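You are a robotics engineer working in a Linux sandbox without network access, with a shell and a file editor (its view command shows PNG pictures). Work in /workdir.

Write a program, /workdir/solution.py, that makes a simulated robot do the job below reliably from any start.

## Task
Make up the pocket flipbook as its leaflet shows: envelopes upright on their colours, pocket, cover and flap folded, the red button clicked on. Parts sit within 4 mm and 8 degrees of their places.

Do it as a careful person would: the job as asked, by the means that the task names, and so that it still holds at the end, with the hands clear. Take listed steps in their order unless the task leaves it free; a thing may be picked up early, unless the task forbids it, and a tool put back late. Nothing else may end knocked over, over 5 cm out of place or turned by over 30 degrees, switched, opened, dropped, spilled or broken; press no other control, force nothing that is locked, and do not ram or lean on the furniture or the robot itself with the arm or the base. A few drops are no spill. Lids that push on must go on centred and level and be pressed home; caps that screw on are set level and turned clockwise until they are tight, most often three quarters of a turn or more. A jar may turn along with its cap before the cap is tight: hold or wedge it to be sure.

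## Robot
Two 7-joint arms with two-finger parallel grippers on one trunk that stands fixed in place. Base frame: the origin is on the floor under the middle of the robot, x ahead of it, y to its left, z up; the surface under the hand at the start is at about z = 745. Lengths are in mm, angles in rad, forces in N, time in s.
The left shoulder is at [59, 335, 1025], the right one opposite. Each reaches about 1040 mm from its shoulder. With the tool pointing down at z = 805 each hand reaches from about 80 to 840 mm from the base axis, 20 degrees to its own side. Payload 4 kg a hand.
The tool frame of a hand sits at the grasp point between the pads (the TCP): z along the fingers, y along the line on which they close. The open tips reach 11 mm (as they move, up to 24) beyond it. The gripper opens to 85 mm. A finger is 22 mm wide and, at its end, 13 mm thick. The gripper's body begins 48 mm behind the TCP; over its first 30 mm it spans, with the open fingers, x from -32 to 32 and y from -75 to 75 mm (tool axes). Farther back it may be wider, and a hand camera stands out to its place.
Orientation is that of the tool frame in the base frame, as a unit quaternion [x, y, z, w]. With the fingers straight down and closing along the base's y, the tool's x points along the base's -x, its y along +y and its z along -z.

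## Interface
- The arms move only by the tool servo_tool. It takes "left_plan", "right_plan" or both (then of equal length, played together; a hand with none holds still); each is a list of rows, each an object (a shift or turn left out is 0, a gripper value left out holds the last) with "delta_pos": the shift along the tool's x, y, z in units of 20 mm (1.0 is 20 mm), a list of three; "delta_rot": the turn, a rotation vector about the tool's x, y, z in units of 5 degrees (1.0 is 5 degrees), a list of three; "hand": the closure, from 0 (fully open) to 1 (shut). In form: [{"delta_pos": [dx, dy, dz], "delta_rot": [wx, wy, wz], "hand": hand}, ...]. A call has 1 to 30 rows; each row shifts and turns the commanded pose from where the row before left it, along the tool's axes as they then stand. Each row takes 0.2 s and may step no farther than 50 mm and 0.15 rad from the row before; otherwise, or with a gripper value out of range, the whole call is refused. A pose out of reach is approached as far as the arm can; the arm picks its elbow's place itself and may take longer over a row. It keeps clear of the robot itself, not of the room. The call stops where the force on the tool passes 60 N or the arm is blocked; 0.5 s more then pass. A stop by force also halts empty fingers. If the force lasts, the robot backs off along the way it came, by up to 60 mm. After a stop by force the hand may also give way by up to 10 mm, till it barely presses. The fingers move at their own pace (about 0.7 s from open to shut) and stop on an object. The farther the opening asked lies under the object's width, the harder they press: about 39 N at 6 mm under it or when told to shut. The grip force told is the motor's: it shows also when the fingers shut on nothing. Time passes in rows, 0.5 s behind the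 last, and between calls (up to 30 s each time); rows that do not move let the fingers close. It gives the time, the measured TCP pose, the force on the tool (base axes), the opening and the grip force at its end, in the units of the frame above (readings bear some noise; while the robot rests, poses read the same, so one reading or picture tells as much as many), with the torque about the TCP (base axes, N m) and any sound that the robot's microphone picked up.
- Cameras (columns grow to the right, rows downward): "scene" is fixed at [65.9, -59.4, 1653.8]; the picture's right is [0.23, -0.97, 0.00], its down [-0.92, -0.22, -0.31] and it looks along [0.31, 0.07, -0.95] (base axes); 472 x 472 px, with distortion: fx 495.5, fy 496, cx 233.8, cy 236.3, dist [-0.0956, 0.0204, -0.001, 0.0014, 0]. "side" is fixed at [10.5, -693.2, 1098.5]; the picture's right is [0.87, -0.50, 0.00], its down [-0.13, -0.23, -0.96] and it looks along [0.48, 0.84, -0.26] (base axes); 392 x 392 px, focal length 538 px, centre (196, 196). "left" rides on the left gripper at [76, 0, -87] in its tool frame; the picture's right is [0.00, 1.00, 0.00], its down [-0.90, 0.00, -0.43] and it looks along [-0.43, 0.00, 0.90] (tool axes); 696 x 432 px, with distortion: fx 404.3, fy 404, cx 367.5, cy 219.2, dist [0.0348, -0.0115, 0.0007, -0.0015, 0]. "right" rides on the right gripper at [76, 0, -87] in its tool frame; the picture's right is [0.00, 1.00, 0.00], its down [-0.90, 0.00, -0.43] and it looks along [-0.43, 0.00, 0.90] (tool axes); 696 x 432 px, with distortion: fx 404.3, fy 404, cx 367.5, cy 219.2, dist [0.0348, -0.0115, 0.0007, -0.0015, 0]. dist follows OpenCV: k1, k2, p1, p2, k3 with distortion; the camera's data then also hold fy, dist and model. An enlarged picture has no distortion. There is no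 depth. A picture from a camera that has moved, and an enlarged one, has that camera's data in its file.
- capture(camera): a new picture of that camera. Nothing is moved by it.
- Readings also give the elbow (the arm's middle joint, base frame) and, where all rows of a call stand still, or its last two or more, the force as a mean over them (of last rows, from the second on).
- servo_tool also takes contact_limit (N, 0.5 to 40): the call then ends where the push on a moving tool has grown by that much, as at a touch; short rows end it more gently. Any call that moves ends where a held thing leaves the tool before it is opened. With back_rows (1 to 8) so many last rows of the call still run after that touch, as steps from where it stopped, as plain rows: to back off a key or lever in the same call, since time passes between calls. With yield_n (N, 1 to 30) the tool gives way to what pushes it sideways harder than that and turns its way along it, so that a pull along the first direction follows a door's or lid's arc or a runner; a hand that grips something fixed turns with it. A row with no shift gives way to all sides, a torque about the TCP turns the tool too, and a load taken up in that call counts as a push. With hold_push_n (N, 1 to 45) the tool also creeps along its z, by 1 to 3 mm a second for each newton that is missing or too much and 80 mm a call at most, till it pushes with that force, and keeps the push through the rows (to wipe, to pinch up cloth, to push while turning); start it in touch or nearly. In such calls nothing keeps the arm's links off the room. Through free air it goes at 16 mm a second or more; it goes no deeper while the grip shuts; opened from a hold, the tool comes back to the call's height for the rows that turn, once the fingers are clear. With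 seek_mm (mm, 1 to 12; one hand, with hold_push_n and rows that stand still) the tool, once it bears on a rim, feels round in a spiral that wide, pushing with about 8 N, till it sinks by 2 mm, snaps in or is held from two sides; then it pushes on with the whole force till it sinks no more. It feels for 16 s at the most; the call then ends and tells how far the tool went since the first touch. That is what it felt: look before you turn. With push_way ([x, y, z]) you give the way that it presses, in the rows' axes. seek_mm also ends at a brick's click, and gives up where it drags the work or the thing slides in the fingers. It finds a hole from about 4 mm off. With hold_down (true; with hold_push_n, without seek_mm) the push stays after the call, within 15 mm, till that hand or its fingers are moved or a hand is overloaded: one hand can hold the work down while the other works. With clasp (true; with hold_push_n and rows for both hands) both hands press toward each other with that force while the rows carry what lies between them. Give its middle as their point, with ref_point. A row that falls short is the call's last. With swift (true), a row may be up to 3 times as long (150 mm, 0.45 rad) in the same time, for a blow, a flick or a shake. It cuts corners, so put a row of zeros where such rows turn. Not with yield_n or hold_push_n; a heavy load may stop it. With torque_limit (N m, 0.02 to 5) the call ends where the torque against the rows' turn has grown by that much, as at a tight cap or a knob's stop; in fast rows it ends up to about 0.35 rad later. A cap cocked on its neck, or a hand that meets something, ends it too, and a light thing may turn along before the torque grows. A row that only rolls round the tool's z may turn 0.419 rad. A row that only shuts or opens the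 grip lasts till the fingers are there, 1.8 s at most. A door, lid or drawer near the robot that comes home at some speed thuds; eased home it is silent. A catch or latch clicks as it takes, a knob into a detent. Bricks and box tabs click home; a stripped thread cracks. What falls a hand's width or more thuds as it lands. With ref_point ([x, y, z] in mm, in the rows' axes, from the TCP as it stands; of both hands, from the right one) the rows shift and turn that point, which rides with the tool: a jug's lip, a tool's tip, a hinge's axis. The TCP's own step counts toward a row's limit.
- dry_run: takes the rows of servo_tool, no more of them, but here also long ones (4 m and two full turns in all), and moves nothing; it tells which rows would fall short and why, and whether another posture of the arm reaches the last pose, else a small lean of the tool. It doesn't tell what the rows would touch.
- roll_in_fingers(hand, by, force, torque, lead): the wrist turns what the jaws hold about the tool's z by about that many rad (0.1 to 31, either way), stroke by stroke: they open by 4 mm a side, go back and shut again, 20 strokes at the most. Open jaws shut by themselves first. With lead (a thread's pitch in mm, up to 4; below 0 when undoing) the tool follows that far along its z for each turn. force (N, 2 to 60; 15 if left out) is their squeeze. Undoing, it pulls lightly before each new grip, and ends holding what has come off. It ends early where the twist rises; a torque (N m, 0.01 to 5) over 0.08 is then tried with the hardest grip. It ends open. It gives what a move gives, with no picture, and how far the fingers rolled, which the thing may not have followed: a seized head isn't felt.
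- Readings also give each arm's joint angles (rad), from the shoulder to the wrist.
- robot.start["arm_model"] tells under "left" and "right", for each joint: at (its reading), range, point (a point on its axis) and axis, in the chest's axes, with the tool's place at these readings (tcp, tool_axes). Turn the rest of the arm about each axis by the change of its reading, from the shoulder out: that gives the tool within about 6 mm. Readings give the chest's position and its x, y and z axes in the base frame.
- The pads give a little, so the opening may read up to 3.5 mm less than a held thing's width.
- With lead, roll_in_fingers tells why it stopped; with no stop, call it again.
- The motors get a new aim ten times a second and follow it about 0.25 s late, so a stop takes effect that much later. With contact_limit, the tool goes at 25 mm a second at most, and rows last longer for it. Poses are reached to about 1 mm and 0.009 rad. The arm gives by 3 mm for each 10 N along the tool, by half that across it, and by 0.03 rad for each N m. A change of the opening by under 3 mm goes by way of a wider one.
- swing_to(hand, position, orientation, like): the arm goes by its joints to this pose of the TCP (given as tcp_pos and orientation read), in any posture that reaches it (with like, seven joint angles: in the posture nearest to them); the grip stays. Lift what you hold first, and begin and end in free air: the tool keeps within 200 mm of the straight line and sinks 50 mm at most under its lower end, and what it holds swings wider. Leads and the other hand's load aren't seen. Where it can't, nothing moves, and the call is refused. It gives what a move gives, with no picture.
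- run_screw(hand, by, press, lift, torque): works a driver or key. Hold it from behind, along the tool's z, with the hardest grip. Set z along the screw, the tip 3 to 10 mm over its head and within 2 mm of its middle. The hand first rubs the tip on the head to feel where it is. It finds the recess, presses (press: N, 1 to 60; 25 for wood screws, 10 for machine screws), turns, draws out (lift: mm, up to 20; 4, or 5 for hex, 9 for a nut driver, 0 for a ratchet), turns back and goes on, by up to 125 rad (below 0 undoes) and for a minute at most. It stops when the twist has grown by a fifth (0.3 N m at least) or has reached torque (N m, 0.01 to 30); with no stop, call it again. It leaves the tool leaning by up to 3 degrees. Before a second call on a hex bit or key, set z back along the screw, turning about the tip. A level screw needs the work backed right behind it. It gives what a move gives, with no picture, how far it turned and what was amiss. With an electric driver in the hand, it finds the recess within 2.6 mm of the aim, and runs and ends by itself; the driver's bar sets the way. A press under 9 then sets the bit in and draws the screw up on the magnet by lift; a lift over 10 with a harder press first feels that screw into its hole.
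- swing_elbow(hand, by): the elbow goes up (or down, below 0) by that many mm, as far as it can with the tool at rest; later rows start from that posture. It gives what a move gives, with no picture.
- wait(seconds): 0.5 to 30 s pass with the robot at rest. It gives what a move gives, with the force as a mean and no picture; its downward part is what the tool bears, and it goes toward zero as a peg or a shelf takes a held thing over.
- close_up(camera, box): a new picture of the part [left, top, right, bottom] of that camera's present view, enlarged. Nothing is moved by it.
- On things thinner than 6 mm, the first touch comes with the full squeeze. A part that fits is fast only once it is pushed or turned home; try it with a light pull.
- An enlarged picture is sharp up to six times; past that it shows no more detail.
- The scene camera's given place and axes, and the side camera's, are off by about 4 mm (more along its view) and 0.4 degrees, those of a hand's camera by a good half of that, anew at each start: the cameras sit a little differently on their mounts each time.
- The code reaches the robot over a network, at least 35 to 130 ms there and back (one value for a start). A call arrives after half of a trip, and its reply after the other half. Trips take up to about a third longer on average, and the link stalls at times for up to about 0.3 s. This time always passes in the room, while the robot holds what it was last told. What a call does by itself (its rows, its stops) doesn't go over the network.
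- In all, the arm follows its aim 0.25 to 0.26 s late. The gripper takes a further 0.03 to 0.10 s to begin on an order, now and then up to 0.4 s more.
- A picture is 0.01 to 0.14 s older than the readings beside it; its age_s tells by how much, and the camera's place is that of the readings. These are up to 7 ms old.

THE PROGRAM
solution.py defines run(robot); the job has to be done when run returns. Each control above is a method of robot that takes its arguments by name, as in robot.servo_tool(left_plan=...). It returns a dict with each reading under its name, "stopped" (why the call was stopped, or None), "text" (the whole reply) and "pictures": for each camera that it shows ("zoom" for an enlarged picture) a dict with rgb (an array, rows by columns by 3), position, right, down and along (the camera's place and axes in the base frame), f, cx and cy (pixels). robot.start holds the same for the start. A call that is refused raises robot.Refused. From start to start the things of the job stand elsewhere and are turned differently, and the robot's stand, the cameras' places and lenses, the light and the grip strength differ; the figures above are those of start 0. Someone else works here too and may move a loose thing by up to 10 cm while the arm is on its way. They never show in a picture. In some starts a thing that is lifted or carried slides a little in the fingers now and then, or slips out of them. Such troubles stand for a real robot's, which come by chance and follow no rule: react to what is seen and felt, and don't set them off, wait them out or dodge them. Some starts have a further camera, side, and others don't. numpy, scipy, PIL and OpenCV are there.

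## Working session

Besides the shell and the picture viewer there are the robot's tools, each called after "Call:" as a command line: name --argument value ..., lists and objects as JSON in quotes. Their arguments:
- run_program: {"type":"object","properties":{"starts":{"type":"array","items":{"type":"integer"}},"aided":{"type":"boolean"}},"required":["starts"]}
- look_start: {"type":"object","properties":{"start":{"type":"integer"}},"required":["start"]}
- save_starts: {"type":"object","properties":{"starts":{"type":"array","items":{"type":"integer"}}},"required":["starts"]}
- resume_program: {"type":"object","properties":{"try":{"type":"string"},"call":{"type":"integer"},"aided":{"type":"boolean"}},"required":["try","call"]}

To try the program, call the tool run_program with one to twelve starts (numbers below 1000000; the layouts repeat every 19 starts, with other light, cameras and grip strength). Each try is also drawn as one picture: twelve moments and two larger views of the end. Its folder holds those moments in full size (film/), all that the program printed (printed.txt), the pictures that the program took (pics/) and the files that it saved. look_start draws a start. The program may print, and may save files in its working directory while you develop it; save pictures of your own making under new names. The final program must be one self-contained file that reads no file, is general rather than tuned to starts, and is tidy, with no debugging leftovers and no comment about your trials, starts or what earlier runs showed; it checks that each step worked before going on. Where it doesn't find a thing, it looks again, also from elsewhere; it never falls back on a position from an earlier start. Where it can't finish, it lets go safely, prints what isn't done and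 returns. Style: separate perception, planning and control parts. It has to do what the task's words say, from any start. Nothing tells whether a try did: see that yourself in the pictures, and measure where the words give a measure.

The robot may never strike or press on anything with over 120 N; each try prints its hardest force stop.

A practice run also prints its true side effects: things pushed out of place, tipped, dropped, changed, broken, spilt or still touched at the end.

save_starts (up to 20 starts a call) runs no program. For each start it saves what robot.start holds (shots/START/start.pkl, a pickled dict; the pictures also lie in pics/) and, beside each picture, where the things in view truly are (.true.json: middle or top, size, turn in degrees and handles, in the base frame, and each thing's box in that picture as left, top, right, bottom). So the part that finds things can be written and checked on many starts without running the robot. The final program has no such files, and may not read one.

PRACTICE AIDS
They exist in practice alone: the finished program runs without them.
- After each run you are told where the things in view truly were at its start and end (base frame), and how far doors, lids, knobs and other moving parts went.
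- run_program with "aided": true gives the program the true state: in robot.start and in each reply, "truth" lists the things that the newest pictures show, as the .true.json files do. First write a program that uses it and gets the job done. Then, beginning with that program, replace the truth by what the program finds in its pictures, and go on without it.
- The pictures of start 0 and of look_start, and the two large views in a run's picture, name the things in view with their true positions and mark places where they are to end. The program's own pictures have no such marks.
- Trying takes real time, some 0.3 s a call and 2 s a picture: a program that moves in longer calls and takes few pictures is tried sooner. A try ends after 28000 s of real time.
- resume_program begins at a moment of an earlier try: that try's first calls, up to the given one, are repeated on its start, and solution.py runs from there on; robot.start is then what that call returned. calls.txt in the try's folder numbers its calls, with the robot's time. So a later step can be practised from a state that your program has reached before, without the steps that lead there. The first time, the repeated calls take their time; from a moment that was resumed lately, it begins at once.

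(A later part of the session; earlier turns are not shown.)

```bash
cd /workdir; cat src/d_plan.py
```

```text
def fork(point, axes, width, fold):
    """The pose of open fingers whose outer one, seen from the book, has its inner tip at a point."""
    return point - axes @ [0, np.sign(axes[:, 1] @ fold.out) * width / 2, tip_reach(width)], axes


def behind(fold, axes, strip_angle, angle, reach, side):
    """The pose in which the shut fingers touch a panel's outside."""
    tips = np.array([[x, y, z] for x in (-9, 9) for y, z in ((-5, 24), (5, 24), (-12.5, 17.5), (12.5, 17.5))])
    depth = ((tips @ axes.T - lowest_tip(axes)) @ fold.along(angle + 90)).max()
    return pressing(fold.point(strip_angle, angle, reach, side, -0.5 - depth), axes)


def pinching(strip_angle, angle):
    """The pose in which the fingers pinch the raised cover."""
    return tips_at(COVER.point(strip_angle, angle, 50, COVER_SIDE, 1.6), tool(0, 90 - angle, 180))


def over_button(point, azimuth, lean):
    """The pose that holds the button with its foot at a point; the wrist and its camera lean toward the azimuth."""
    return tips_at(np.asarray(point, float) + 4.8 * UP, tool(azimuth + 90, lean, azimuth))


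def over_envelope(pitch, roll):
    """The pose that grips an envelope across its width, in its frame, with the tips just under it."""
    return tips_at([0, 0, -1.2 + 0.07 * abs(pitch)], tool(roll, pitch, 90), ENVELOPE[0])


def looking_at(point, azimuth, height=135.0):
    """An upright pose above a point, with the camera toward an azimuth."""
    return np.array([*point[:2], TABLE + height]), tool(azimuth + 90)


def parked(model):
    return looking_at([330, 430 * model.outward], 180, 275)


def calibration_poses(outward, turned):
    """Poses over the book, in its frame: the camera on the hand's own side, upright and leaning, and then in front."""
    side = 90 + 95 * outward + turned
    return [(np.array([-30, 0, 135]), tool(side + 90)), backed(tips_at([-30, 0, 0], tool(side + 90, 22, side)), 80),
            (np.array([-30, 0, 135]), tool(5 * outward + turned))]


def flap_axes(azimuth):
    """The right hand's axes as it lays the flap down and holds it, leaning far out of the button's way."""
    return tool(azimuth + 112, 40, azimuth)


# The hands' axes, places and ways at the book, in its frame. A panel's state is (strip's angle, panel's angle).
POCKET_SIDE, COVER_SIDE, SWEEP_SIDE, FLAP_SIDE, FLAP_HOLD_SIDE = 33.0, 30.0, 36.0, -22.0, -37.0
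POCKET_AXES, SWEEP_AXES = tool(75, 32, 0), tool(-8, 32, 160)
BOOK_HOLD = pressing([-4, 35, 4], tool(0, 25, 180))

POCKET_START = pressing([POCKET_SIDE, -119.5, 2.5], tool(75, 12, 0))
POCKET_SWEEP = [pressing(POCKET.point(10, angle, reach, POCKET_SIDE) - [5 * (angle > 100), 13.5, 0], tool(75, lean, 0))
                for angle, reach, lean in ((90, 18, 12), (105, 22, 20), (120, 26, 26), (135, 30, 32), (150, 35, 32),
                                           (164, 39, 32))]
POCKET_HOLD = pressing([29, -38, 5], POCKET_AXES)
POCKET_TIP_HOLD = pressing([50, -40, 4], POCKET_AXES)
POCKET_LEAVE = [pressing(point, POCKET_AXES) for point in ([56, -42, 6], [66, -42, 16], [72, -35, 18], [72, 20, 18])]
FLAP_HOLD = pressing([72, 20, 1], POCKET_AXES)

COVER_CREASE = fork(np.array([-141, COVER_SIDE, 0]), tool(0, 8, 180), 64, COVER)
COVER_RETURN, COVER_RAISE = (
    [fork(COVER.point(0, angle, reach, COVER_SIDE), tool(0, 25, 180), 50, COVER) for angle, reach in way]
    for way in (((55, 102), (30, 100), (6, 92)), ((10, 72), (25, 66), (40, 62), (52, 58))))
COVER_FORK = COVER_RETURN[-1]
COVER_RAISE.append(pinching(10, 86))
SPINE_BEND = [pinching(*state) for state in ((30, 94), (55, 99), (85, 100), (108, 100), (58, 98))]
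COVER_ROUND, COVER_SWEEP, COVER_LAND = (
    [behind(COVER, SWEEP_AXES, *state, SWEEP_SIDE) for state in way] for way in (
        ((50, 80, 103), (50, 55, 100), (50, 52, 66), (50, 70, 54), (55, 90, 52)),
        ((62, 105, 52), (66, 115, 50), (72, 125, 48), (78, 135, 45), (84, 145, 41), (88, 152, 39), (92, 158, 37),
         (94, 162, 37)),
        ((95, 167, 37), (95, 175, 37), (95, 187, 37))))
COVER_HOLD = pressing([-6, SWEEP_SIDE, 10], SWEEP_AXES)

PIN_LOOK = tips_at([65, -12, 80], tool(75, 20, 0))
FLAP_CREASE = fork(np.array([95.5, FLAP_SIDE, 0]), tool(0, 8, 0), 24, FLAP)
FLAP_FORK, *FLAP_RAISE = (
    fork(np.asarray(point, float), tool(0, 25, 0), 36, FLAP) for point in
    [[96, FLAP_SIDE, 8], [90, FLAP_SIDE, 6]] + [FLAP.point(*state, FLAP_SIDE) for state in (
        (0, 14, 24), (4, 32, 18), (10, 48, 13), (25, 68, 12), (45, 88, 12), (65, 108, 13), (85, 125, 14),
        (98, 140, 14.5))])
FLAP_AZIMUTHS = (-90, -105, -120)

ENVELOPE_OPENING, BUTTON_OPENING, BUTTON_LEAN = 74.0, 29.0, 17.0
PROBES = [np.zeros(3)] + [radius * heading(angle + 12 * radius) for radius in (2.2, 4) for angle in range(0, 360, 60)]


def flap_sweep(azimuth):
    return [pressing(point, flap_axes(azimuth)) for point in ([80, FLAP_HOLD_SIDE, 22], [21, FLAP_HOLD_SIDE, 13])]


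def flap_landing(azimuth):
    return [behind(FLAP, flap_axes(azimuth), *state, FLAP_HOLD_SIDE) for state in (
        (50, 80, 14), (62, 100, 15), (75, 120, 16), (86, 140, 18), (93, 152, 20), (95, 160, 21), (94, 170, 21),
        (92, 185, 21))]


def button_press(azimuth):
    """The left hand's pose with the button home, while the right one holds the flap leaning toward the azimuth."""
    return over_button([*PIN[:2], 12.5], azimuth + 195, BUTTON_LEAN)


def stations(azimuth):
    """The runs of poses that the folding takes, as (hand, opening, poses)."""
    return [("left", 0, [BOOK_HOLD, COVER_HOLD]), ("left", 64, [COVER_CREASE]), ("left", 50, [COVER_FORK]),
            ("right", 0, [POCKET_START, POCKET_HOLD, FLAP_HOLD]), ("right", 30, [FLAP_CREASE, FLAP_FORK]),
            ("right", 0, flap_sweep(azimuth)), ("left", 18, [button_press(azimuth)])]


def thinned(points, gap):
    return points[np.unique(np.round(points / gap), axis=0, return_index=True)[1]]


@lru_cache(None)
def working_space(azimuth):
    """Points of the space that the hands take up during the folding, in the book's frame."""
    points = np.vstack([skin(pose, width) for _, width, poses in stations(azimuth) for pose in poses])
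    low = points[:, 2] < 30
    return np.vstack([thinned(points[low], 3), thinned(points[~low & (points[:, 2] < LEAFLET_HEIGHT)], 14)])


def open_book_blocks(book):
    """The open book as blocks: (frame of the middle, half width, half depth, height)."""
    return [(book.moved(-46, 0), 89, 60, 10), (book.moved(65, 0), 23, 45, 14), (book.moved(27, -80), 11, 19, 13),
            (book.moved(0, -69), 39, 9, 6), (book.moved(*PIN[:2]), 5, 5, PIN[2])]


def closed_book_blocks(book):
    return [(book, 45, 62, PIN[2])]


def button_blocks(button):
    return [(button, BUTTON_RADIUS, BUTTON_RADIUS, BUTTON_HEIGHT)]


def block_gap(points, blocks):
    gaps = [np.linalg.norm(np.maximum(beyond, 0), axis=1) + np.minimum(beyond.max(1), 0)
            for frame, *size in blocks for beyond in [np.abs(frame.local(points)) - size]]
    return min((gap.min() for gap in gaps), default=np.inf)


def footprint(blocks):
    return np.vstack([frame.at(edges(corners(2 * width, 2 * depth))[0][::3]) for frame, width, depth, _ in blocks])


def shortfall(gap, wanted):
    return max(0.0, wanted - gap)


class Room:
    """What stands round the book: the rests, the leaflet, and a kit of tall parts left of the left rest."""

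    def __init__(self):
        self.leaflet, self.rests, self.kit, self.table = None, [], [], None

    def furnish(self, book, envelopes, button):
        leaflet = self.leaflet
        self.rests = [(Frame(*e.origin[:2], e.yaw), 26, 40, REST_TOP) for e in envelopes if e.height == REST_TOP]
        known = [footprint(open_book_blocks(book) + button_blocks(button) + self.rests)]
        left = [frame.origin for frame, *_ in self.rests if book.local(frame.origin)[0] < -40]
        if left:
            self.kit = [(Frame(*np.mean(left, 0)[:2], (leaflet or book).yaw).moved(-260, 50), 200, 220, 120)]
        if leaflet:
            known.append(leaflet.at([[-LEAFLET_WIDTH / 2, 0, 0], [LEAFLET_WIDTH / 2, 0, 0]]))
        self.table = ConvexHull(np.vstack(known)[:, :2]).equations

    def gap(self, points, more=()):
        gap = block_gap(points, [*self.rests, *more])
        if self.leaflet:
            u, v, z = self.leaflet.local(points).T
            cos, sin, _ = heading(LEAFLET_LEAN)
            beyond = [np.abs(u) - LEAFLET_WIDTH / 2, z * sin - v * cos, z - LEAFLET_HEIGHT, v - 200]
            gap = min(gap, np.max(beyond, 0).min())
        return gap

    def overhang(self, points):
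        """How far points lie outside the part of the table that is known from the things on it."""
        return max(0.0, (np.atleast_2d(points)[:, :2] @ self.table[:, :2].T + self.table[:, 2]).max())


class Planner:
    """Chooses places, grips and routes."""

    def __init__(self, models, room):
        self.models, self.room = models, room

    def book_cost(self, book, azimuth):
        strain = sum(self.models[hand].strain([book.pose(pose) for pose in poses])
                     for hand, _, poses in stations(azimuth))
        return (strain + 2 * shortfall(self.room.gap(book.at(working_space(azimuth))), 7)
                + 2 * shortfall(self.room.gap(footprint(open_book_blocks(book)) + 6 * UP), 3)
                + 0.5 * self.room.overhang(book.at([[-145, 30, 0], [100, -22, 0], [-43, -60, 0], [43, -60, 0]])))

    def book_place(self, book):
        """Where near its place the book leaves both hands room and reach, and the flap hand's lean for it."""
        def cost(move):
            u, v, yaw, azimuth = move
            if np.hypot(u, v) > 38 or abs(yaw) > 22 or azimuth not in FLAP_AZIMUTHS:
                return np.inf
            return (self.book_cost(book.moved(u, v, yaw), azimuth) + 0.02 * np.hypot(u, v) + 0.06 * abs(yaw)
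                    - 0.02 * azimuth)

        cost = lru_cache(None)(cost)
        best = (0, 0, 0, FLAP_AZIMUTHS[1])
        for size in (12, 6, 3):
            steps = [np.array([size * u, size * v, 0, 0]) for u in (-1, 0, 1) for v in (-1, 0, 1)]
            steps += [sign * np.array(step) for sign in (1, -1) for step in ([0, 0, size // 3 * 2, 0], [0, 0, 0, 15])]
            while (better := min((tuple(best + step) for step in steps), key=cost)) != best \
                    and cost(better) < cost(best):
                best = better
        stay = min(((0, 0, 0, azimuth) for azimuth in FLAP_AZIMUTHS), key=cost)
        if cost(stay) < cost(best) + 2:
            best = stay
        return book.moved(*best[:3]), int(best[3])

    def slide_grip(self, book, goal):
        """The hand, and its pose in the book's frame, that can drag the book to a goal."""
        def cost(choice):
            hand, grip = choice
            poses = [frame.pose(grip) for frame in (book, goal)]
            return (self.models[hand].strain([raised(poses[0], 80), *poses])
                    + sum(shortfall(self.room.gap(skin(pose, FULL_OPEN)[::5]), 10) for pose in poses))

        return min(product(HANDS, [tips_at([-5, 0, CARD_TOP], tool(roll), FULL_OPEN) for roll in (-90, 90)]), key=cost)

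    def envelope_grip(self, envelope, target):
        """The hand, and its pose in the envelope's frame, that reach both the envelope and its place."""
        def cost(choice):
            hand, pitch, roll = choice
            model, grip = self.models[hand], over_envelope(pitch, roll)
            pick = envelope.pose(grip)
            return (model.strain([raised(pick, 75), pick, target.pose(grip)]) + (roll != 0) * 3
                    + abs(pitch) * (0.3 if envelope.height == REST_TOP else 2) - 0.004 * model.outward * pick[0][1]
                    + shortfall(self.room.gap(skin(pick, 74)[::5] + 15 * UP), 3))

        hand, pitch, roll = min(product(self.models, (0, 7, -7, -14), (0, 180)), key=cost)
        return hand, over_envelope(pitch, roll)

    def look(self, point, hands, other=None):
        """A hand and a pose from which it sees a point well."""
        def cost(choice):
            hand, azimuth, lean = choice
            pose = view_pose(azimuth, lean)
            crowd = shortfall(other.query(skin(pose, 60)[::5])[0].min(), 25) if other else 0
            return (self.models[hand].strain([pose]) + 0.02 * abs(wrap(azimuth - 180)) + 0.2 * lean + 2 * crowd
                    + 2 * shortfall(self.room.gap(skin(pose, 60)[::5]), 20) - 0.004 * self.models[hand].outward * point[1])

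        def view_pose(azimuth, lean):
            return backed(tips_at([*point[:2], TABLE], tool(azimuth + 90, lean, azimuth)), 125)

        hand, azimuth, lean = min(product(hands, range(45, 316, 45), (0, 20)), key=cost)
        return hand, view_pose(azimuth, lean)

    def button_grip(self, hands, places, lean, blocks, other=None, then=None):
        """(cost, hand, azimuth) of the best grip on the button at each of `places` in turn."""
        def cost(hand, azimuth):
            poses = [over_button(place.origin, azimuth, lean) for place in places]
            points = np.vstack([skin(pose, BUTTON_OPENING) for pose in poses])
            total = self.models[hand].strain(poses + [then] if then else poses)
            total -= 0.003 * self.models[hand].outward * places[0].origin[1] * (len(hands) - 1)
            total += 2 * shortfall(self.room.gap(points, blocks + self.room.kit), 5)
            if other:
                total += 2 * shortfall(other.query(points[::3], distance_upper_bound=30)[0].min(), 20)
            return total + 0.3 * Rotation.from_matrix(poses[0][1].T @ (then[1] if then else tool(270))).magnitude()

        return min((cost(hand, azimuth), hand, azimuth) for hand in hands for azimuth in range(0, 360, 15))

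    def button_place(self, button, book, goal, azimuth):
        """Where the button is out of the folding's way and in the left hand's reach at the end; None if it is so now."""
        right = self.models["right"]
        sweep = [goal.pose(pose) for pose in flap_sweep(azimuth)]
        posture = right.posture(*sweep[-1], right.best_swivel(sweep)[0])
        holder = cKDTree(skin(sweep[-1], 0) if posture is None else right.body(posture, 0))
        hands, press = goal.at(working_space(azimuth)), goal.pose(button_press(azimuth))

        def crowding(place, margin):
            point = place.at([[0, 0, 5]])
            return 2 * (shortfall(block_gap(hands, button_blocks(place)), 8)
                        + shortfall(self.room.gap(point, open_book_blocks(book) + open_book_blocks(goal)), margin))

        def reach(place):
            return self.button_grip(["left"], [place], BUTTON_LEAN, closed_book_blocks(goal), holder, press)[0]

        best, best_cost = None, crowding(button, 13) + reach(button) - 3 + shortfall(60, goal.local(button.origin)[0])
        spots = [goal.moved(u, v) for u in range(-190, -9, 15) for v in (85, 100, 115, -85, -100, -115)]
        for place in sorted(spots, key=lambda spot: np.linalg.norm(spot.origin - goal.at([-80, 90, 0]))):
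            cost = crowding(place, 22) + 2 * self.room.overhang(place.origin)
            if best_cost > 1 and cost < best_cost and (cost := cost + reach(place)) < best_cost:
                best, best_cost = Frame(*place.origin[:2], 0), cost
        return best

    def swivels(self, hand, joints, poses, other):
        """The few swivels of the elbow that suit a run of poses best, coming from these joint angles."""
        model, costs = self.models[hand], {}
        for swivel in range(-20, 81, 10):
            ease = model.ease_along(poses, swivel)
            if ease > -0.2:
                postures = [model.posture(*pose, swivel) for pose in poses]
                forearm = np.vstack([model.forearm(posture) for posture in postures])
                gap = min(self.room.gap(forearm, self.room.kit), other.query(forearm, distance_upper_bound=40)[0].min())
                costs[swivel] = (60 * shortfall(ease, 0.4) + shortfall(gap, 30) + 0.04 * abs(swivel - 30)
                                 + 2 * np.abs(postures[0] - joints).max())
        return sorted(costs, key=costs.get)[:3]

    def routes(self, hand, joints, width, poses, other):
        """Ways through the air to the first of the poses, as lists of (pose, posture), the safest first."""
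        model = self.models[hand]
        here, goal = model.forward(joints)[:2], poses[0]

        def clearance(postures):
            points = np.vstack([model.body(posture, width)[::4] for posture in postures])
            return min(self.room.gap(points, self.room.kit), points[:, 2].min() - TABLE - PIN[2],
                       other.query(points, distance_upper_bound=30)[0].min())

        tight = []
        for swivel, via in product(self.swivels(hand, joints, poses, other), (
                [], [raised(goal, 80)], [raised(here, 80)], [raised(here, 100), raised(goal, 100)],
                [raised(here, 80), parked(model), raised(goal, 100)])):
            postures = [joints] + [model.posture(*pose, swivel) for pose in via + [goal]]
            if all(model.ease(posture) > -0.2 for posture in postures[1:]):
                way = [(pose, model.refined(posture, pose)) for pose, posture in zip(via + [goal], postures[1:])]
                gap = clearance(np.vstack([np.linspace(a, b, int(np.abs(b - a).max() / 0.15) + 3)
                                           for a, b in zip(postures, postures[1:])]))
                if gap >= np.clip(clearance([joints, postures[-1]]) - 2, 3, 15):
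                    yield way
                elif gap > 0:
                    tight.append((gap, way))
        yield from (way for _, way in sorted(tight, key=lambda item: -item[0]))
```

```bash
cd /workdir; cat src/f_find.py src/f_job.py
```

```text
# ======================================================================== the job's steps

class Finder:
    """Moves the cameras to find the things, and keeps where each was last seen."""

    def __init__(self, robot, body, room):
        self.body, self.room, self.eyes = body, room, Eyes(robot, body.arms)
        self.book, self.cover_angle, self.things = None, 5.0, {}

    def overviews(self, hands):
        """Views of the whole table: the scene camera's, then those of the free hands from high up."""
        arms = [self.body.arms[hand] for hand in hands]
        for arm in arms:
            self.body.park(arm)
        yield self.eyes.view("scene")
        for arm in arms:
            for x in (320, 480):
                self.body.travel(arm, [looking_at([x, 190 * arm.model.outward], 180, 315)], FULL_OPEN)
                yield self.eyes.view(arm.name)
            self.body.park(arm)

    def search_book(self, bare=False):
        for view in self.overviews(self.body.arms):
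            book = spot_book(view, [450, 0], 400, bare)
            if book:
                self.room.leaflet = spot_leaflet(view, book) or self.room.leaflet
                return book
        raise Failed("the book was not found")

    def search(self, name, hands):
        for view in self.overviews(hands):
            thing = spot(name, view, self.book.origin, 400, self.room.leaflet)
            if thing:
                return thing
        raise Failed(f"the {LABELS[name]} was not found")

    def calibrate(self, arm):
        """Find how a hand's camera sits, by looking at the book with the hand turned and leaning."""
        for turned in (0, 30, -30):
            views = []
            for pose in calibration_poses(arm.model.outward, turned):
                with suppress(Failed):
                    self.body.travel(arm, [self.book.pose(pose)], FULL_OPEN)
                    views.append(self.eyes.view(arm.name))
            rough = len(views) > 1 and spot_book(views[-1], self.book.origin, 250)
            found = rough and measure_camera(views, rough)
            if found:
                self.book, self.eyes.corrections[arm.name] = found
                return self.body.park(arm)
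            self.book = rough or self.search_book()
        raise Failed(f"the {arm.name} camera does not show the book clearly")

    def survey(self):
        """Calibrate the cameras on the book, and find all the things."""
        self.book = self.search_book(bare=True)
        for arm in self.body.arms.values():
            self.calibrate(arm)
        view = self.eyes.view("scene")
        rough = spot_book(view, self.book.origin, 180, bare=True)
        if rough and rough.offset(self.book)[0] < 25:
            self.eyes.corrections["scene"][:3] = self.book.origin - rough.origin
            view.position += self.book.origin - rough.origin
        self.room.leaflet = spot_leaflet(view, self.book) or self.room.leaflet
        for name in LABELS:
            self.things[name] = spot(name, view, self.book.origin, 400, self.room.leaflet)
        for name in LABELS:
            self.find(name)
        self.room.furnish(self.book, [self.things[colour] for colour in COLOURS], self.things["button"])

    def see_book(self, view):
        """Measure the open book in a view; True if it shows."""
        found = measure_book(view, self.book, [self.cover_angle])
        if not found and (rough := spot_book(view, self.book.origin, 250)):
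            found = measure_book(view, rough, (5, 15, 25))
        if found:
            self.book, self.cover_angle = found
        return bool(found)

    def see(self, name, view):
        """Measure an envelope or the button in a view, where it was or else near by; True if it shows."""
        def measure(guess):
            if name == "button":
                return measure_button(view, Frame(*guess.origin[:2], 0))
            return measure_envelope(view, name, guess, self.book)

        found = measure(self.things[name])
        if not found and (rough := spot(name, view, self.things[name].origin, 180, self.room.leaflet)):
            found = measure(rough)
        self.things[name] = found or self.things[name]
        return bool(found)

    def view_of(self, point, hands):
        """A view from above a point, by the hand that gets there best."""
        holder = self.body.beside(self.body.arms[hands[0]]) if len(hands) == 1 else None
        hand, pose = self.body.planner.look(point, hands, holder)
        self.body.travel(self.body.make_way(hand, hands), [pose], FULL_OPEN)
        return self.eyes.view(hand)

    def find_book(self):
        for attempt in range(3):
            if attempt:
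                self.book = self.search_book()
            if self.see_book(self.view_of(self.book.at([-30, 0, 0]), HANDS)):
                return self.book
        raise Failed("the book does not show clearly")

    def find(self, name, hands=HANDS):
        for attempt in range(3):
            if attempt or not self.things[name]:
                self.things[name] = self.search(name, hands)
            if self.see(name, self.view_of(self.things[name].origin, hands)):
                return self.things[name]
        raise Failed(f"the {LABELS[name]} does not show clearly")


class Job:
    """The leaflet's steps."""

    def __init__(self, robot):
        self.room = Room()
        self.body = Body(robot, self.room)
        self.finder = Finder(robot, self.body, self.room)
        self.eyes, self.planner = self.finder.eyes, self.body.planner
        self.left, self.right = self.body.arms.values()
        self.goal, self.flap_azimuth, self.carrier = None, None, None

    @property
    def book(self):
        return self.finder.book

    def steps(self):
        return [("finding the parts", self.finder.survey), ("making room", self.make_room),
                *[("the " + LABELS[colour], partial(self.put_envelope, colour)) for colour in COLOURS],
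                ("the pocket", self.fold_pocket), ("the cover", self.fold_cover), ("the flap", self.fold_flap),
                ("the button", self.put_button), ("the last check", self.inspect)]

    def let_go(self):
        """Set down what is carried, and take both hands away."""
        if self.carrier:
            self.carrier.touch(-100 * UP, 2, 4)
            self.carrier.grip(self.carrier.width + 10)
            self.carrier = None
        for arm in (self.left, self.right):
            self.body.rise(arm, 70)
        for arm in (self.left, self.right):
            self.body.park(arm)

    # ---------------------------------------------------------------- taking things

    def reach_for(self, name, plan, hands=HANDS):
        """Bring a hand over a thing and see it from there. plan(thing) gives (hand, grip, opening, later poses)."""
        for _ in range(6):
            guess = self.finder.things[name]
            hand, grip, opening, later = plan(guess)
            arm = self.body.make_way(hand, hands)
            self.body.travel(arm, [backed(grip, 75), grip, *later], opening)
            if not self.finder.see(name, self.eyes.view(hand)):
                self.finder.find(name, hands)
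                continue
            thing = self.finder.things[name]
            distance, turned = guess.offset(thing)
            if distance < 12 and turned < 15 and thing.height == guess.height:
                return arm, thing.pose((guess.local(grip[0]), guess.rot.T @ grip[1]))
        raise Failed(f"the hand did not get over the {LABELS[name]}")

    def take(self, name, arm, grip):
        """Come down to a grip, close the fingers and lift; True if they then hold the thing."""
        width = GRIPPED[name]
        arm.go(backed(grip, 20), step=25)
        if not arm.go(grip, step=5, contact_limit=5):
            arm.settle(grip)
            arm.grip(0 if name == "button" else width - 4)
            if arm.holds(width) and not arm.shift(22 * UP, step=8) and arm.holds(width):
                self.carrier = arm
                return True
            arm.grip(width + 12)
        self.body.rise(arm)
        return False

    def still_carried(self, name):
        """Whether the thing is still between the fingers; if not, it is expected under the hand."""
        if not self.carrier.holds(GRIPPED[name]):
            self.finder.things[name] = Frame(*self.carrier.pos[:2], self.book.yaw)
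            self.carrier = None
        return bool(self.carrier)

    def release(self, opening):
        self.carrier.grip(opening)
        self.body.rise(self.carrier)
        self.carrier = None

    # ---------------------------------------------------------------- making room

    def make_room(self):
        """Put the book and the button where both hands can get at them."""
        if not self.goal or self.goal.offset(self.book)[0] > 20:
            self.goal, self.flap_azimuth = self.planner.book_place(self.book)
        goal, azimuth = self.goal, self.flap_azimuth
        for _ in range(6):
            place = self.planner.button_place(self.finder.things["button"], self.book, goal, azimuth)
            if place:
                self.move_button(place)
            elif (np.any(np.array(goal.offset(self.book)) > (3, 2))
                  and self.planner.book_cost(self.book, azimuth) > self.planner.book_cost(goal, azimuth) + 2):
                self.slide_book(goal)
                self.finder.find_book()
            else:
                return

    def move_button(self, place):
        def plan(button):
            _, hand, azimuth = self.planner.button_grip(HANDS, [button, place], 0, open_book_blocks(self.book))
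            grip, goal = (over_button(frame.origin, azimuth, 0) for frame in (button, place))
            return hand, grip, BUTTON_OPENING, [goal]

        arm, grip = self.reach_for("button", plan)
        if self.take("button", arm, grip):
            goal = place.origin + grip[0] - self.finder.things["button"].origin, grip[1]
            arm.follow([raised(grip, 28), raised(goal, 28), raised(goal, 6)], step=20)
            if self.still_carried("button"):
                arm.touch(-14 * UP, 2)
                self.release(BUTTON_OPENING)
                self.finder.things["button"] = place
        self.finder.find("button")

    def slide_book(self, goal):
        """Drag the book along the table with two fingertips on its back."""
        book = self.book
        hand, grip = self.planner.slide_grip(book, goal)
        arm = self.body.make_way(hand)
        self.body.approach(arm, book.pose(grip), FULL_OPEN, [goal.pose(grip)], above=10)
        if arm.touch(-16 * UP, 2):
            drag = goal.at(grip[0]) - book.at(grip[0])
            arm.press(6, along=[drag + 1.5 * drag / max(1, np.linalg.norm(drag))], turned=wrap(goal.yaw - book.yaw))
            self.finder.book = goal
        self.body.rise(arm)

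    # ---------------------------------------------------------------- the envelopes

    def slot(self, colour):
        u, v, z = slot(colour, self.finder.cover_angle)
        return self.book.moved(u, v, 0, z)

    def put_envelope(self, colour):
        def plan(envelope):
            hand, grip = self.planner.envelope_grip(envelope, self.slot(colour))
            return hand, envelope.pose(grip), ENVELOPE_OPENING, [self.slot(colour).pose(grip)]

        for _ in range(5):
            arm, grip = self.reach_for(colour, plan)
            envelope = self.finder.things[colour]
            if self.take(colour, arm, grip) \
                    and self.lay_envelope(arm, colour, (envelope.local(grip[0]), envelope.rot.T @ grip[1])) \
                    and self.press_envelope(arm, colour):
                return
        raise Failed(f"the {LABELS[colour]} did not come to lie on its colour")

    def lay_envelope(self, arm, colour, grip):
        """Carry an envelope, held by a pose in its frame, to its colour and let it down; True if that was done."""
        def in_hand(points):
            return arm.pos + (points - grip[0]) @ grip[1] @ arm.rot.T

        lookout = self.book.moved(-45, 31 * np.sign(grip[1][1, 0]), 0, 35).pose(grip)
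        for pose in (lookout, raised(lookout, 50)):
            arm.go(pose, step=25)
            if not self.still_carried(colour):
                return False
            view = self.eyes.view(arm.name)
            view.hide(in_hand(box_points((-31, 31), (-25, 25), (0, 3), 4)), 4)
            if self.finder.see_book(view):
                break
        position, axes = self.slot(colour).pose(grip)
        arm.follow([(position + 32 * UP, axes), (position + 13 * UP, axes)], step=20)
        snowflake = find_snowflake(self.eyes.view(arm.name), colour, in_hand(SNOWFLAKE), 14)
        if not self.still_carried(colour):
            return False
        slid = np.zeros(3) if snowflake is None else snowflake - in_hand(SNOWFLAKE)
        arm.settle((position - slid + 8 * UP, axes), step=10)
        arm.touch(-15 * UP, 2)
        self.release(ENVELOPE[0] + 7)
        self.finder.things[colour] = self.slot(colour)
        return True

    def envelope_offset(self, arm, colour):
        """How far the snowflake lies from where it belongs."""
        view = self.eyes.view(arm.name)
        self.finder.see_book(view)
        wanted = self.slot(colour).at(SNOWFLAKE)
        snowflake = find_snowflake(view, colour, wanted, 12)
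        return np.inf if snowflake is None else np.linalg.norm(snowflake - wanted)

    def press_envelope(self, arm, colour):
        if self.envelope_offset(arm, colour) > 3.2:
            return False
        arm.grip(0)
        arm.go(tips_at(self.slot(colour).at([0, 0, 10]), arm.aim_rot), step=15)
        arm.touch(-16 * UP, 3)
        arm.press(9)
        self.body.rise(arm)
        return True

    # ---------------------------------------------------------------- the folds

    def fold_pocket(self):
        """The left hand holds the book; the right one lifts the pocket, sweeps it over and keeps it down."""
        self.finder.find("button")
        self.finder.find_book()
        self.make_room()
        book, left, right = self.book, self.left, self.right
        self.body.approach(self.body.make_way("left"), book.pose(BOOK_HOLD), 0)
        left.hold(22)
        self.body.approach(right, book.pose(POCKET_START), 0, [book.pose(POCKET_HOLD), book.pose(FLAP_HOLD)])
        right.settle(book.pose(POCKET_START), step=4)
        if not right.touch(16 * book.v, 2, 1):
            raise Failed("the pocket's edge was not felt")
        right.press(2.5, book.v, POCKET.arc(20, 50, 3) @ book.rot.T, lead=2)
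        right.follow([book.pose(pose) for pose in POCKET_SWEEP], step=5)
        right.hold(25)
        left.shift(10 * UP, step=2)
        self.finder.see_book(self.finder.view_of(book.at([-30, 0, 0]), ["left"]))

    def crease(self, arm, fold, pose, opening, angles, later):
        """Slide a fingertip along the table to a panel's edge and lift the edge, so that the panel stays raised."""
        book = self.book
        self.body.approach(arm, book.pose(pose), opening, [book.pose(pose) for pose in later])
        arm.touch(-14 * UP, 1.5)
        inward = -book.rot @ fold.out
        arm.press(1.5, along=[(10 + 0.14 * fold.point(0, angles[0], fold.length, 0)[2]) * inward], step=2, lead=0)
        arm.press(2.5, inward, fold.arc(*angles, 8) @ book.rot.T, step=fold.length / 14, lead=1)

    def seat(self, arm, force, height):
        """Press a panel on the pin and rub it to and fro; True once the fingertips have sunk to a height."""
        arm.press(force)
        start = self.book.local(arm.tip)[0]
        for goal in (-1.5, 1.5, -3, 3, -4.5, 4.5):
            u, _, z = self.book.local(arm.tip)
            if z < height:
                break
            arm.press(force, along=[1.2 * (start + goal - u) * self.book.u], step=0.4, lead=1)
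        return self.book.local(arm.tip)[2] < height

    def fold_cover(self):
        """The left hand stands the cover and its spine up, lays the cover on the pin and keeps it down."""
        book, left, right = self.book, self.left, self.right

        def way(poses):
            return [book.pose(pose) for pose in poses]

        self.crease(left, COVER, COVER_CREASE, 64, (self.finder.cover_angle, 74), [COVER_FORK, COVER_HOLD])
        left.shift(10 * book.rot @ COVER.along(70), step=4)
        left.follow(way(COVER_RETURN), step=15, width=50)
        left.follow(way(COVER_RAISE), step=5, contact_limit=5)
        left.grip(0)
        if left.width < 3:
            raise Failed("the cover is not between the fingers")
        left.follow(way(SPINE_BEND), step=3)
        right.shift(12 * UP, step=3)
        right.go(book.pose(raised(POCKET_TIP_HOLD, 8)), step=4)
        right.hold(14)
        left.grip(40)
        left.go(backed((left.aim, left.aim_rot), 46), step=10)
        left.follow(way(COVER_ROUND), step=12, width=0)
        left.follow(way(COVER_SWEEP), step=5, contact_limit=2.5)
        right.shift(5 * UP, step=2)
        right.follow(way(POCKET_LEAVE), step=4)
        right.hold(14, 24)
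        left.follow(way(COVER_LAND), step=2, contact_limit=3)
        left.aim_rot = book.rot @ SWEEP_AXES
        if not self.seat(left, 8, 11.5):
            raise Failed("the cover's hole did not go on the stud")
        left.press(12, stay=True)

    def fold_flap(self):
        """The right hand stands the flap and its wing up, lays the flap on the pin and keeps it down."""
        left, right = self.left, self.right
        right.shift(10 * UP, step=3)
        self.follow_pin(right, PIN_LOOK)
        book, sweep = self.book, flap_sweep(self.flap_azimuth)
        self.crease(right, FLAP, FLAP_CREASE, 24, (8, 70), [FLAP_FORK])
        right.follow([book.pose(raised(FLAP_FORK, 22)), book.pose(FLAP_FORK)], step=15, width=36)
        right.settle(book.pose(FLAP_FORK))
        right.follow([book.pose(pose) for pose in FLAP_RAISE], step=2.5, contact_limit=6)
        right.go(backed((right.aim, right.aim_rot), 45), step=8)
        self.body.approach(right, book.pose(sweep[0]), 0, [book.pose(sweep[-1])])
        right.settle(book.pose(sweep[0]), step=10)
        right.follow([book.pose(pose) for pose in flap_landing(self.flap_azimuth)], step=3, contact_limit=3)
        right.aim_rot = book.rot @ sweep[0][1]
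        if not self.seat(right, 6, 15.5):
            raise Failed("the flap's hole did not go on the stud")
        right.press(8, stay=True)
        left.shift(12 * UP, step=3)

    def follow_pin(self, arm, pose):
        """Look at the pin, and take the book to have shifted with it."""
        self.body.travel(arm, [self.book.pose(pose)], 50)
        near = self.book.at(PIN)
        pin = find_pin(self.eyes.view(arm.name, near), near, 10)
        if pin is None:
            raise Failed("the stud does not show")
        self.finder.book = Frame(*(self.book.origin + pin - near)[:2], self.book.yaw)

    # ---------------------------------------------------------------- the button

    def put_button(self):
        left = self.left
        press = self.book.pose(button_press(self.flap_azimuth))

        def plan(button):
            _, hand, azimuth = self.planner.button_grip(["left"], [button], BUTTON_LEAN, closed_book_blocks(self.book),
                                                        self.body.beside(left), press)
            return hand, over_button(button.origin, azimuth, BUTTON_LEAN), BUTTON_OPENING, [press]

        for _ in range(5):
            _, grip = self.reach_for("button", plan, ["left"])
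            foot = grip[1].T @ (self.finder.things["button"].origin - grip[0])
            if self.take("button", left, grip) and self.click_button(press, foot * [1, 0, 1]):
                self.release(BUTTON_OPENING)
                return
        raise Failed("the button did not click on")

    def click_button(self, press, foot):
        """Carry the button, whose foot is at a point of the tool's axes, to the pin and press it on."""
        left, axes = self.left, press[1]
        self.body.travel(left, [raised(press, 45), press])
        left.settle(raised(press, 25), step=10)
        if not self.still_carried("button"):
            return False
        near = self.book.at(PIN)
        view = self.eyes.view("left", near + 8 * UP, 35)
        view.free[:] = 1
        pin = find_pin(view, near, 10)
        position = left.pos + left.rot @ foot
        button = measure_button(view, Frame(*position[:2], 0, position[2] - TABLE), held=True)
        if pin is None or button is None:
            raise Failed("the stud and the button do not show")
        foot = left.rot.T @ (button.origin - left.pos)
        start = np.r_[pin[:2], TABLE + PIN[2] + 3] - axes @ foot
        left.clicked = False
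        for offset in PROBES:
            left.settle((start + offset, axes), within=0.3, step=5)
            left.touch(-14 * UP, 2.5, 1)
            if left.clicked or (left.pos + left.rot @ foot)[2] - TABLE < PIN[2] - 2.5:
                left.press(10, lead=5)
                if left.clicked:
                    return True
            left.go((np.r_[left.aim[:2], start[2]], axes), step=3)
        raise Failed("the button did not find the stud")

    def inspect(self):
        self.let_go()
        view = self.view_closed = self.finder.view_of(self.book.origin, HANDS)
        self.let_go()


def run(robot):
    job = Job(robot)
    steps = job.steps()
    for done, (_, step) in enumerate(steps):
        try:
            step()
        except (Failed, robot.Refused) as error:
            print(f"Stopped, as {error}. Not done: {', '.join(name for name, _ in steps[done:])}.")
            with suppress(Failed, robot.Refused):
                job.let_go()
            return
    print("The flipbook is made up.")
```

```bash
cd /workdir; cat wrap.py build.py lg.sh ov.py ed.py
```

```text
# ---- development wrapper
import pickle, time, base64, traceback
from PIL import Image
np.set_printoptions(precision=1, suppress=True, linewidth=170)
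class Tap:
    def __init__(s, robot, n): s.r = robot; s.start = robot.start; s.Refused = robot.Refused; s.n = n; s.truth = []
    def __getattr__(s, name):
        f = getattr(s.r, name)
        def call(**kw):
            s.n += 1
            try: o = f(**kw)
            except s.Refused as e: print('  refused', name, str(e)[:200]); raise
            s.truth = o.get('truth', s.truth)
            if name in ('servo_tool', 'swing_to'):
                t = [e for e in o['text'].split('chest axes')[-1].split('\n')[1:] if 'changed by as much' not in e and e.strip()]
                if t or (o['stopped'] and 'changed by as much' not in o['stopped']): print('  >>', s.n, name, (o['stopped'] or '')[:150], [e[:150] for e in t])
            return o
        return call
J = None
import builtins
LOG = None
def print(*a, **k):
    global LOG
    LOG = LOG or open('log.txt', 'w'); builtins.print(*a, file=LOG, flush=True)
    if str(a[0]).startswith(('FAILED', 'ALL DONE')): builtins.print(*a)
def caller(k=2):
    import sys
    f = sys._getframe(k); names = []
    while f and len(names) < 2:
        if f.f_code.co_name not in ('call', 'go', 'shift', 'follow', '<lambda>', 'w'): names.append(f.f_code.co_name)
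        f = f.f_back
    return '<'.join(names)
_wrap = Eyes.wrap
def wrap_save(self, camera, picture):
    v = _wrap(self, camera, picture); name = f'v{self.robot.n:03d}_{camera}'
    Image.fromarray(picture['rgb']).save(name + '.png')
    d = {k: x for k, x in picture.items() if k != 'rgb'}
    d.update(truth=self.robot.truth, mount=v.mount, corr=self.corrections[camera].copy(), book=J.book and (*J.book.origin[:2], J.book.yaw),
             hands=[((a.pos, a.rot), a.width) for a in self.arms.values()] if camera in self.arms else [])
    pickle.dump(d, open(name + '.pkl', 'wb')); return v
Eyes.wrap = wrap_save
CAMS = {}
def info(tag, c=(-10, -5, 25), r=100):
    T = []
    for cam in ('side', 'scene'):
        if cam not in CAMS: continue
        v = CAMS[cam]; p = J.book.at(c); px = v.project(p); h = r * v.scale(p)
        b = np.clip([px - h, px + h], 0, v.size).astype(int)
        if np.any(b[1] - b[0] < 20): continue
        o = J.body.robot.close_up(camera=cam, box=b.ravel().tolist()); T += o.get('truth', [])
        Image.fromarray(o['pictures']['zoom']['rgb']).save(f'i{J.body.robot.n:03d}_{tag}_{cam}.png')
    global INFO; INFO = T
    d = {t['name'].split()[-1]: t['now'] for t in T if 'now' in t}
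    bk = [(J.book.local(t['centre'])[:2], round(t['yaw'] - J.book.yaw, 1), t['tilt']) for t in T if t['name'] == 'scored flipbook']
    print('   #', tag, ' '.join(f'{k[0]}{d[k]:.0f}' for k in ('gusset', 'pocket', 'spine', 'cover', 'wing', 'flap') if k in d), *(bk[0] if bk else ()), flush=True)
def log(cls, name, show):
    f = getattr(cls, name)
    def w(self, *a, **k):
        r = f(self, *a, **k); show(self, r, a, k); return r
    setattr(cls, name, w)
def at(a): return J.book.local(tips_at([0, 0, 0], a.rot, a.width)[0] * -1 + a.pos if a.width > 3 else a.tip)
def arm_line(tag):
    def show(a, r, args, k):
        print(f' {a.robot.n} {caller(3)} {a.name[0]} {tag}', '' if r is None else r, at(a), 'F', np.round(a.force @ J.book.rot), f'w{a.width:.1f}/{a.squeeze:.0f}')
        if caller(3).split('<')[0] in WATCH or caller(3).split('<')[-1] in WATCH: info(tag)
    return show
for n in ('touch', 'press', 'grip'): log(Arm, n, lambda a, r, args, k, n=n: J.book and arm_line(n)(a, r, args, k))
log(Arm, 'follow', lambda a, r, args, k: len(args[0]) > 1 and arm_line('follow')(a, r, args, k))
def fm(F): return F and f'({F.origin[0]:.1f},{F.origin[1]:.1f},{F.yaw:.1f},h{F.height:.0f})'
def err(F, key):
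    t = [t for t in J.body.robot.truth if key(t['name'])]
    if not t or not F: return ''
    t = min(t, key=lambda t: np.linalg.norm(t['centre'] - F.origin)); return f"err {F.local(t['centre'])[:2]} {wrap(t['yaw'] - F.yaw):.1f}"
log(Finder, 'see', lambda s, r, a, k: print(f' {s.body.robot.n} see', a[0], r, fm(s.things[a[0]]), err(s.things[a[0]], lambda n: ('button' if a[0] == 'button' else 'hook') in n)))
log(Finder, 'see_book', lambda s, r, a, k: print(f' {s.body.robot.n} book', r, fm(s.book), f'{s.cover_angle:.1f}', err(s.book, lambda n: n == 'scored flipbook')))
log(Finder, 'survey', lambda s, r, a, k: print(' corr', *s.eyes.corrections.values(), 'book', fm(s.book), 'leaflet', fm(s.room.leaflet)))
log(Planner, 'book_place', lambda s, r, a, k: print(' book_place', a[0].local(r[0].origin)[:2], round(wrap(r[0].yaw - a[0].yaw)), r[1], f'{s.book_cost(*r):.1f}'))
log(Planner, 'button_place', lambda s, r, a, k: print(' button_place', a[2].local(a[0].origin)[:2], r and a[2].local(r.origin)[:2]))
for n in ('find_pin', 'find_snowflake', 'measure_button'):
    def mk(f, n):
        def w(*a, **k):
            r = f(*a, **k)
            if n == 'find_pin' or k.get('held'): print('  ', n, r is not None and J.book.local(getattr(r, 'origin', r)), [(t['name'][-6:], J.book.local(t['centre'])) for t in J.body.robot.truth if t['name'] in ('scored flipbook', 'closure button')])
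            elif n == 'find_snowflake' and a[3] > 3: print('   snowflake', r is not None and (r - a[2]) @ J.book.rot)
            return r
        return w
    globals()[n] = mk(globals()[n], n)
def state():
    f = J.finder; fr = lambda F: F and (*map(float, F.origin[:2]), F.yaw, F.height); bl = lambda B: [(fr(b[0]), *b[1:]) for b in B]
    return dict(book=fr(f.book), angle=f.cover_angle, things={k: fr(v) for k, v in f.things.items()}, corr=f.eyes.corrections, leaflet=fr(J.room.leaflet),
                rests=bl(J.room.rests), kit=bl(J.room.kit), table=J.room.table, az=J.flap_azimuth, goal=fr(J.goal), aims={h: (a.aim, a.aim_rot) for h, a in J.body.arms.items()},
                start={k: v for k, v in J.body.robot.start.items() if k in ('arm_model', 'chest position')}, rd={k: v for k, v in J.left.readings.items() if k.startswith(('left_', 'right_'))},
                cams=PICS, n=J.body.robot.n)
def run(robot):
    global J, PICS
    S = pickle.loads(base64.b64decode(STATE)) if STATE else None
    if S:
        for k, v in {**S['start'], **S['rd']}.items(): robot.start.setdefault(k, v)
    tap = Tap(robot, S['n'] if S else 0); J = Job(tap)
    PICS = S['cams'] if S else {c: {**p, 'rgb': p['rgb'].shape} for c, p in robot.start['pictures'].items() if c in ('side', 'scene')}
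    for c, p in PICS.items(): CAMS[c] = View({**p, 'rgb': np.zeros(p['rgb'])}, np.eye(3), np.zeros(5))
    if S:
        fr = lambda t: t and Frame(*t); f = J.finder; bl = lambda B: [(fr(b[0]), *b[1:]) for b in B]
        f.book, f.cover_angle, f.things = fr(S['book']), S['angle'], {k: fr(v) for k, v in S['things'].items()}; f.eyes.corrections.update({k: v[:5] for k, v in S['corr'].items()})
        J.room.leaflet, J.room.rests, J.room.kit, J.room.table, J.flap_azimuth = fr(S['leaflet']), bl(S['rests']), bl(S['kit']), S['table'], S['az']
        J.goal = fr(S['goal'])
        for h, a in J.body.arms.items(): a.aim, a.aim_rot = S['aims'][h]
    log(Arm, 'settle', lambda a, r, args, k: caller(3).startswith('click_button') and k.get('within') and (info('probe', (19, 0, 20), 40), print('   true button-pin', [J.book.local(t['centre'])[:2] - J.book.local(b['centre'])[:2] - [19, 0] for t in INFO if 'button' in t['name'] for b in INFO if b['name'] == 'scored flipbook'][:1])))
    if 'experiment' in globals(): return experiment(J)
    for k, (name, step) in enumerate(J.steps()):
        if k < FIRST: continue
        if k > LAST: break
        pickle.dump(state(), open(f'state{k}.pkl', 'wb')); print(f'== {k} {name} @call {tap.n} t={J.left.readings["t"]:.0f}', flush=True)
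        try: step()
        except (Failed, robot.Refused) as e:
            print('FAILED', name, e); J.book and info('failed')
            with suppress(Failed, robot.Refused): J.let_go()
            return
        if k >= 6: info(f'done{k}')
    print('ALL DONE', tap.n, J.left.readings['t'])
"""build.py final | dev [first=K from=RUN last=K watch=a,b exp=file]"""
import sys,glob,base64,pickle,re
src=''.join(open(f).read() for f in sorted(glob.glob('/workdir/src/[a-f]_*.py')))
src=re.sub(r'\n{4,}','\n\n\n',src)
o=dict(a.split('=') for a in sys.argv[2:])
if sys.argv[1]=='dev':
    first=int(o.get('first',0)); st=''
    if 'from' in o:
        f=glob.glob(f"/workdir/runs/{o['from']}*/state{first}.pkl")[0]; b=open(f,'rb').read(); st=base64.b64encode(b).decode(); print('resume',f.split('/')[3],'call',pickle.loads(b)['n'])
    src+=f"\nFIRST={first};LAST={int(o.get('last',99))};WATCH={o.get('watch','').split(',')!r};STATE={st!r}\n"+open('/workdir/wrap.py').read()
    if 'exp' in o: src+=open(o['exp']).read()
compile(src,'solution.py','exec'); open('/workdir/solution.py','w').write(src)
# lg.sh RUN [from-step [to-step]]
f=$(ls -d /workdir/runs/$1*/log.txt | head -1)
awk -v a=${2:-0} -v b=${3:-99} '/^== /{k=$2} k>=a&&k<=b' $f | grep -v "travel<" | sed 's/<[a-z_]*//; s/  */ /g; s/\[ /[/g; s/\. / /g; s/\.\]/]/g; s/-0 /0 /g' | cut -c1-${4:-170}
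exec(open('/workdir/dev.py').read())
def truth_book(v):
    t=[t for t in v.truth if t['name']=='scored flipbook']; return Frame(*t[0]['centre'][:2],t[0]['yaw']) if t else None
def draw(v,pts,col,im=None):
    im=v.rgb.astype(np.uint8).copy() if im is None else im
    for p in v.project(np.atleast_2d(pts)): cv2.circle(im,(int(p[0]*16-8),int(p[1]*16-8)),14,col,-1,cv2.LINE_AA,4)
    return im
def state(run,k):
    S=pickle.load(open(glob.glob(f'/workdir/runs/{run}*/state{k}.pkl')[0],'rb')); fr=lambda t:t and Frame(*t); bl=lambda B:[(fr(b[0]),*b[1:]) for b in B]
    r=Room(); r.leaflet,r.rests,r.kit,r.table=fr(S['leaflet']),bl(S['rests']),bl(S['kit']),S['table']
    M={h:Kinematics(S['start']['arm_model'][h],np.array(S['start']['chest position'])) for h in HANDS}
    return S,Planner(M,r),fr(S['book']),{k:fr(v) for k,v in S['things'].items()},{h:np.array(S['rd'][h+'_joint angles']) for h in HANDS}
def sub(f,*pairs):
    f='/workdir/'+f; s=open(f).read()
    for a,b in zip(pairs[::2],pairs[1::2]):
        assert s.count(a)==1,(f,a,s.count(a)); s=s.replace(a,b)
    open(f,'w').write(s)
def between(f,a,b,new):
    f='/workdir/'+f; s=open(f).read(); i=s.index(a); j=s.index(b,i+1) if b else len(s); open(f,'w').write(s[:i]+new+s[j:])
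```

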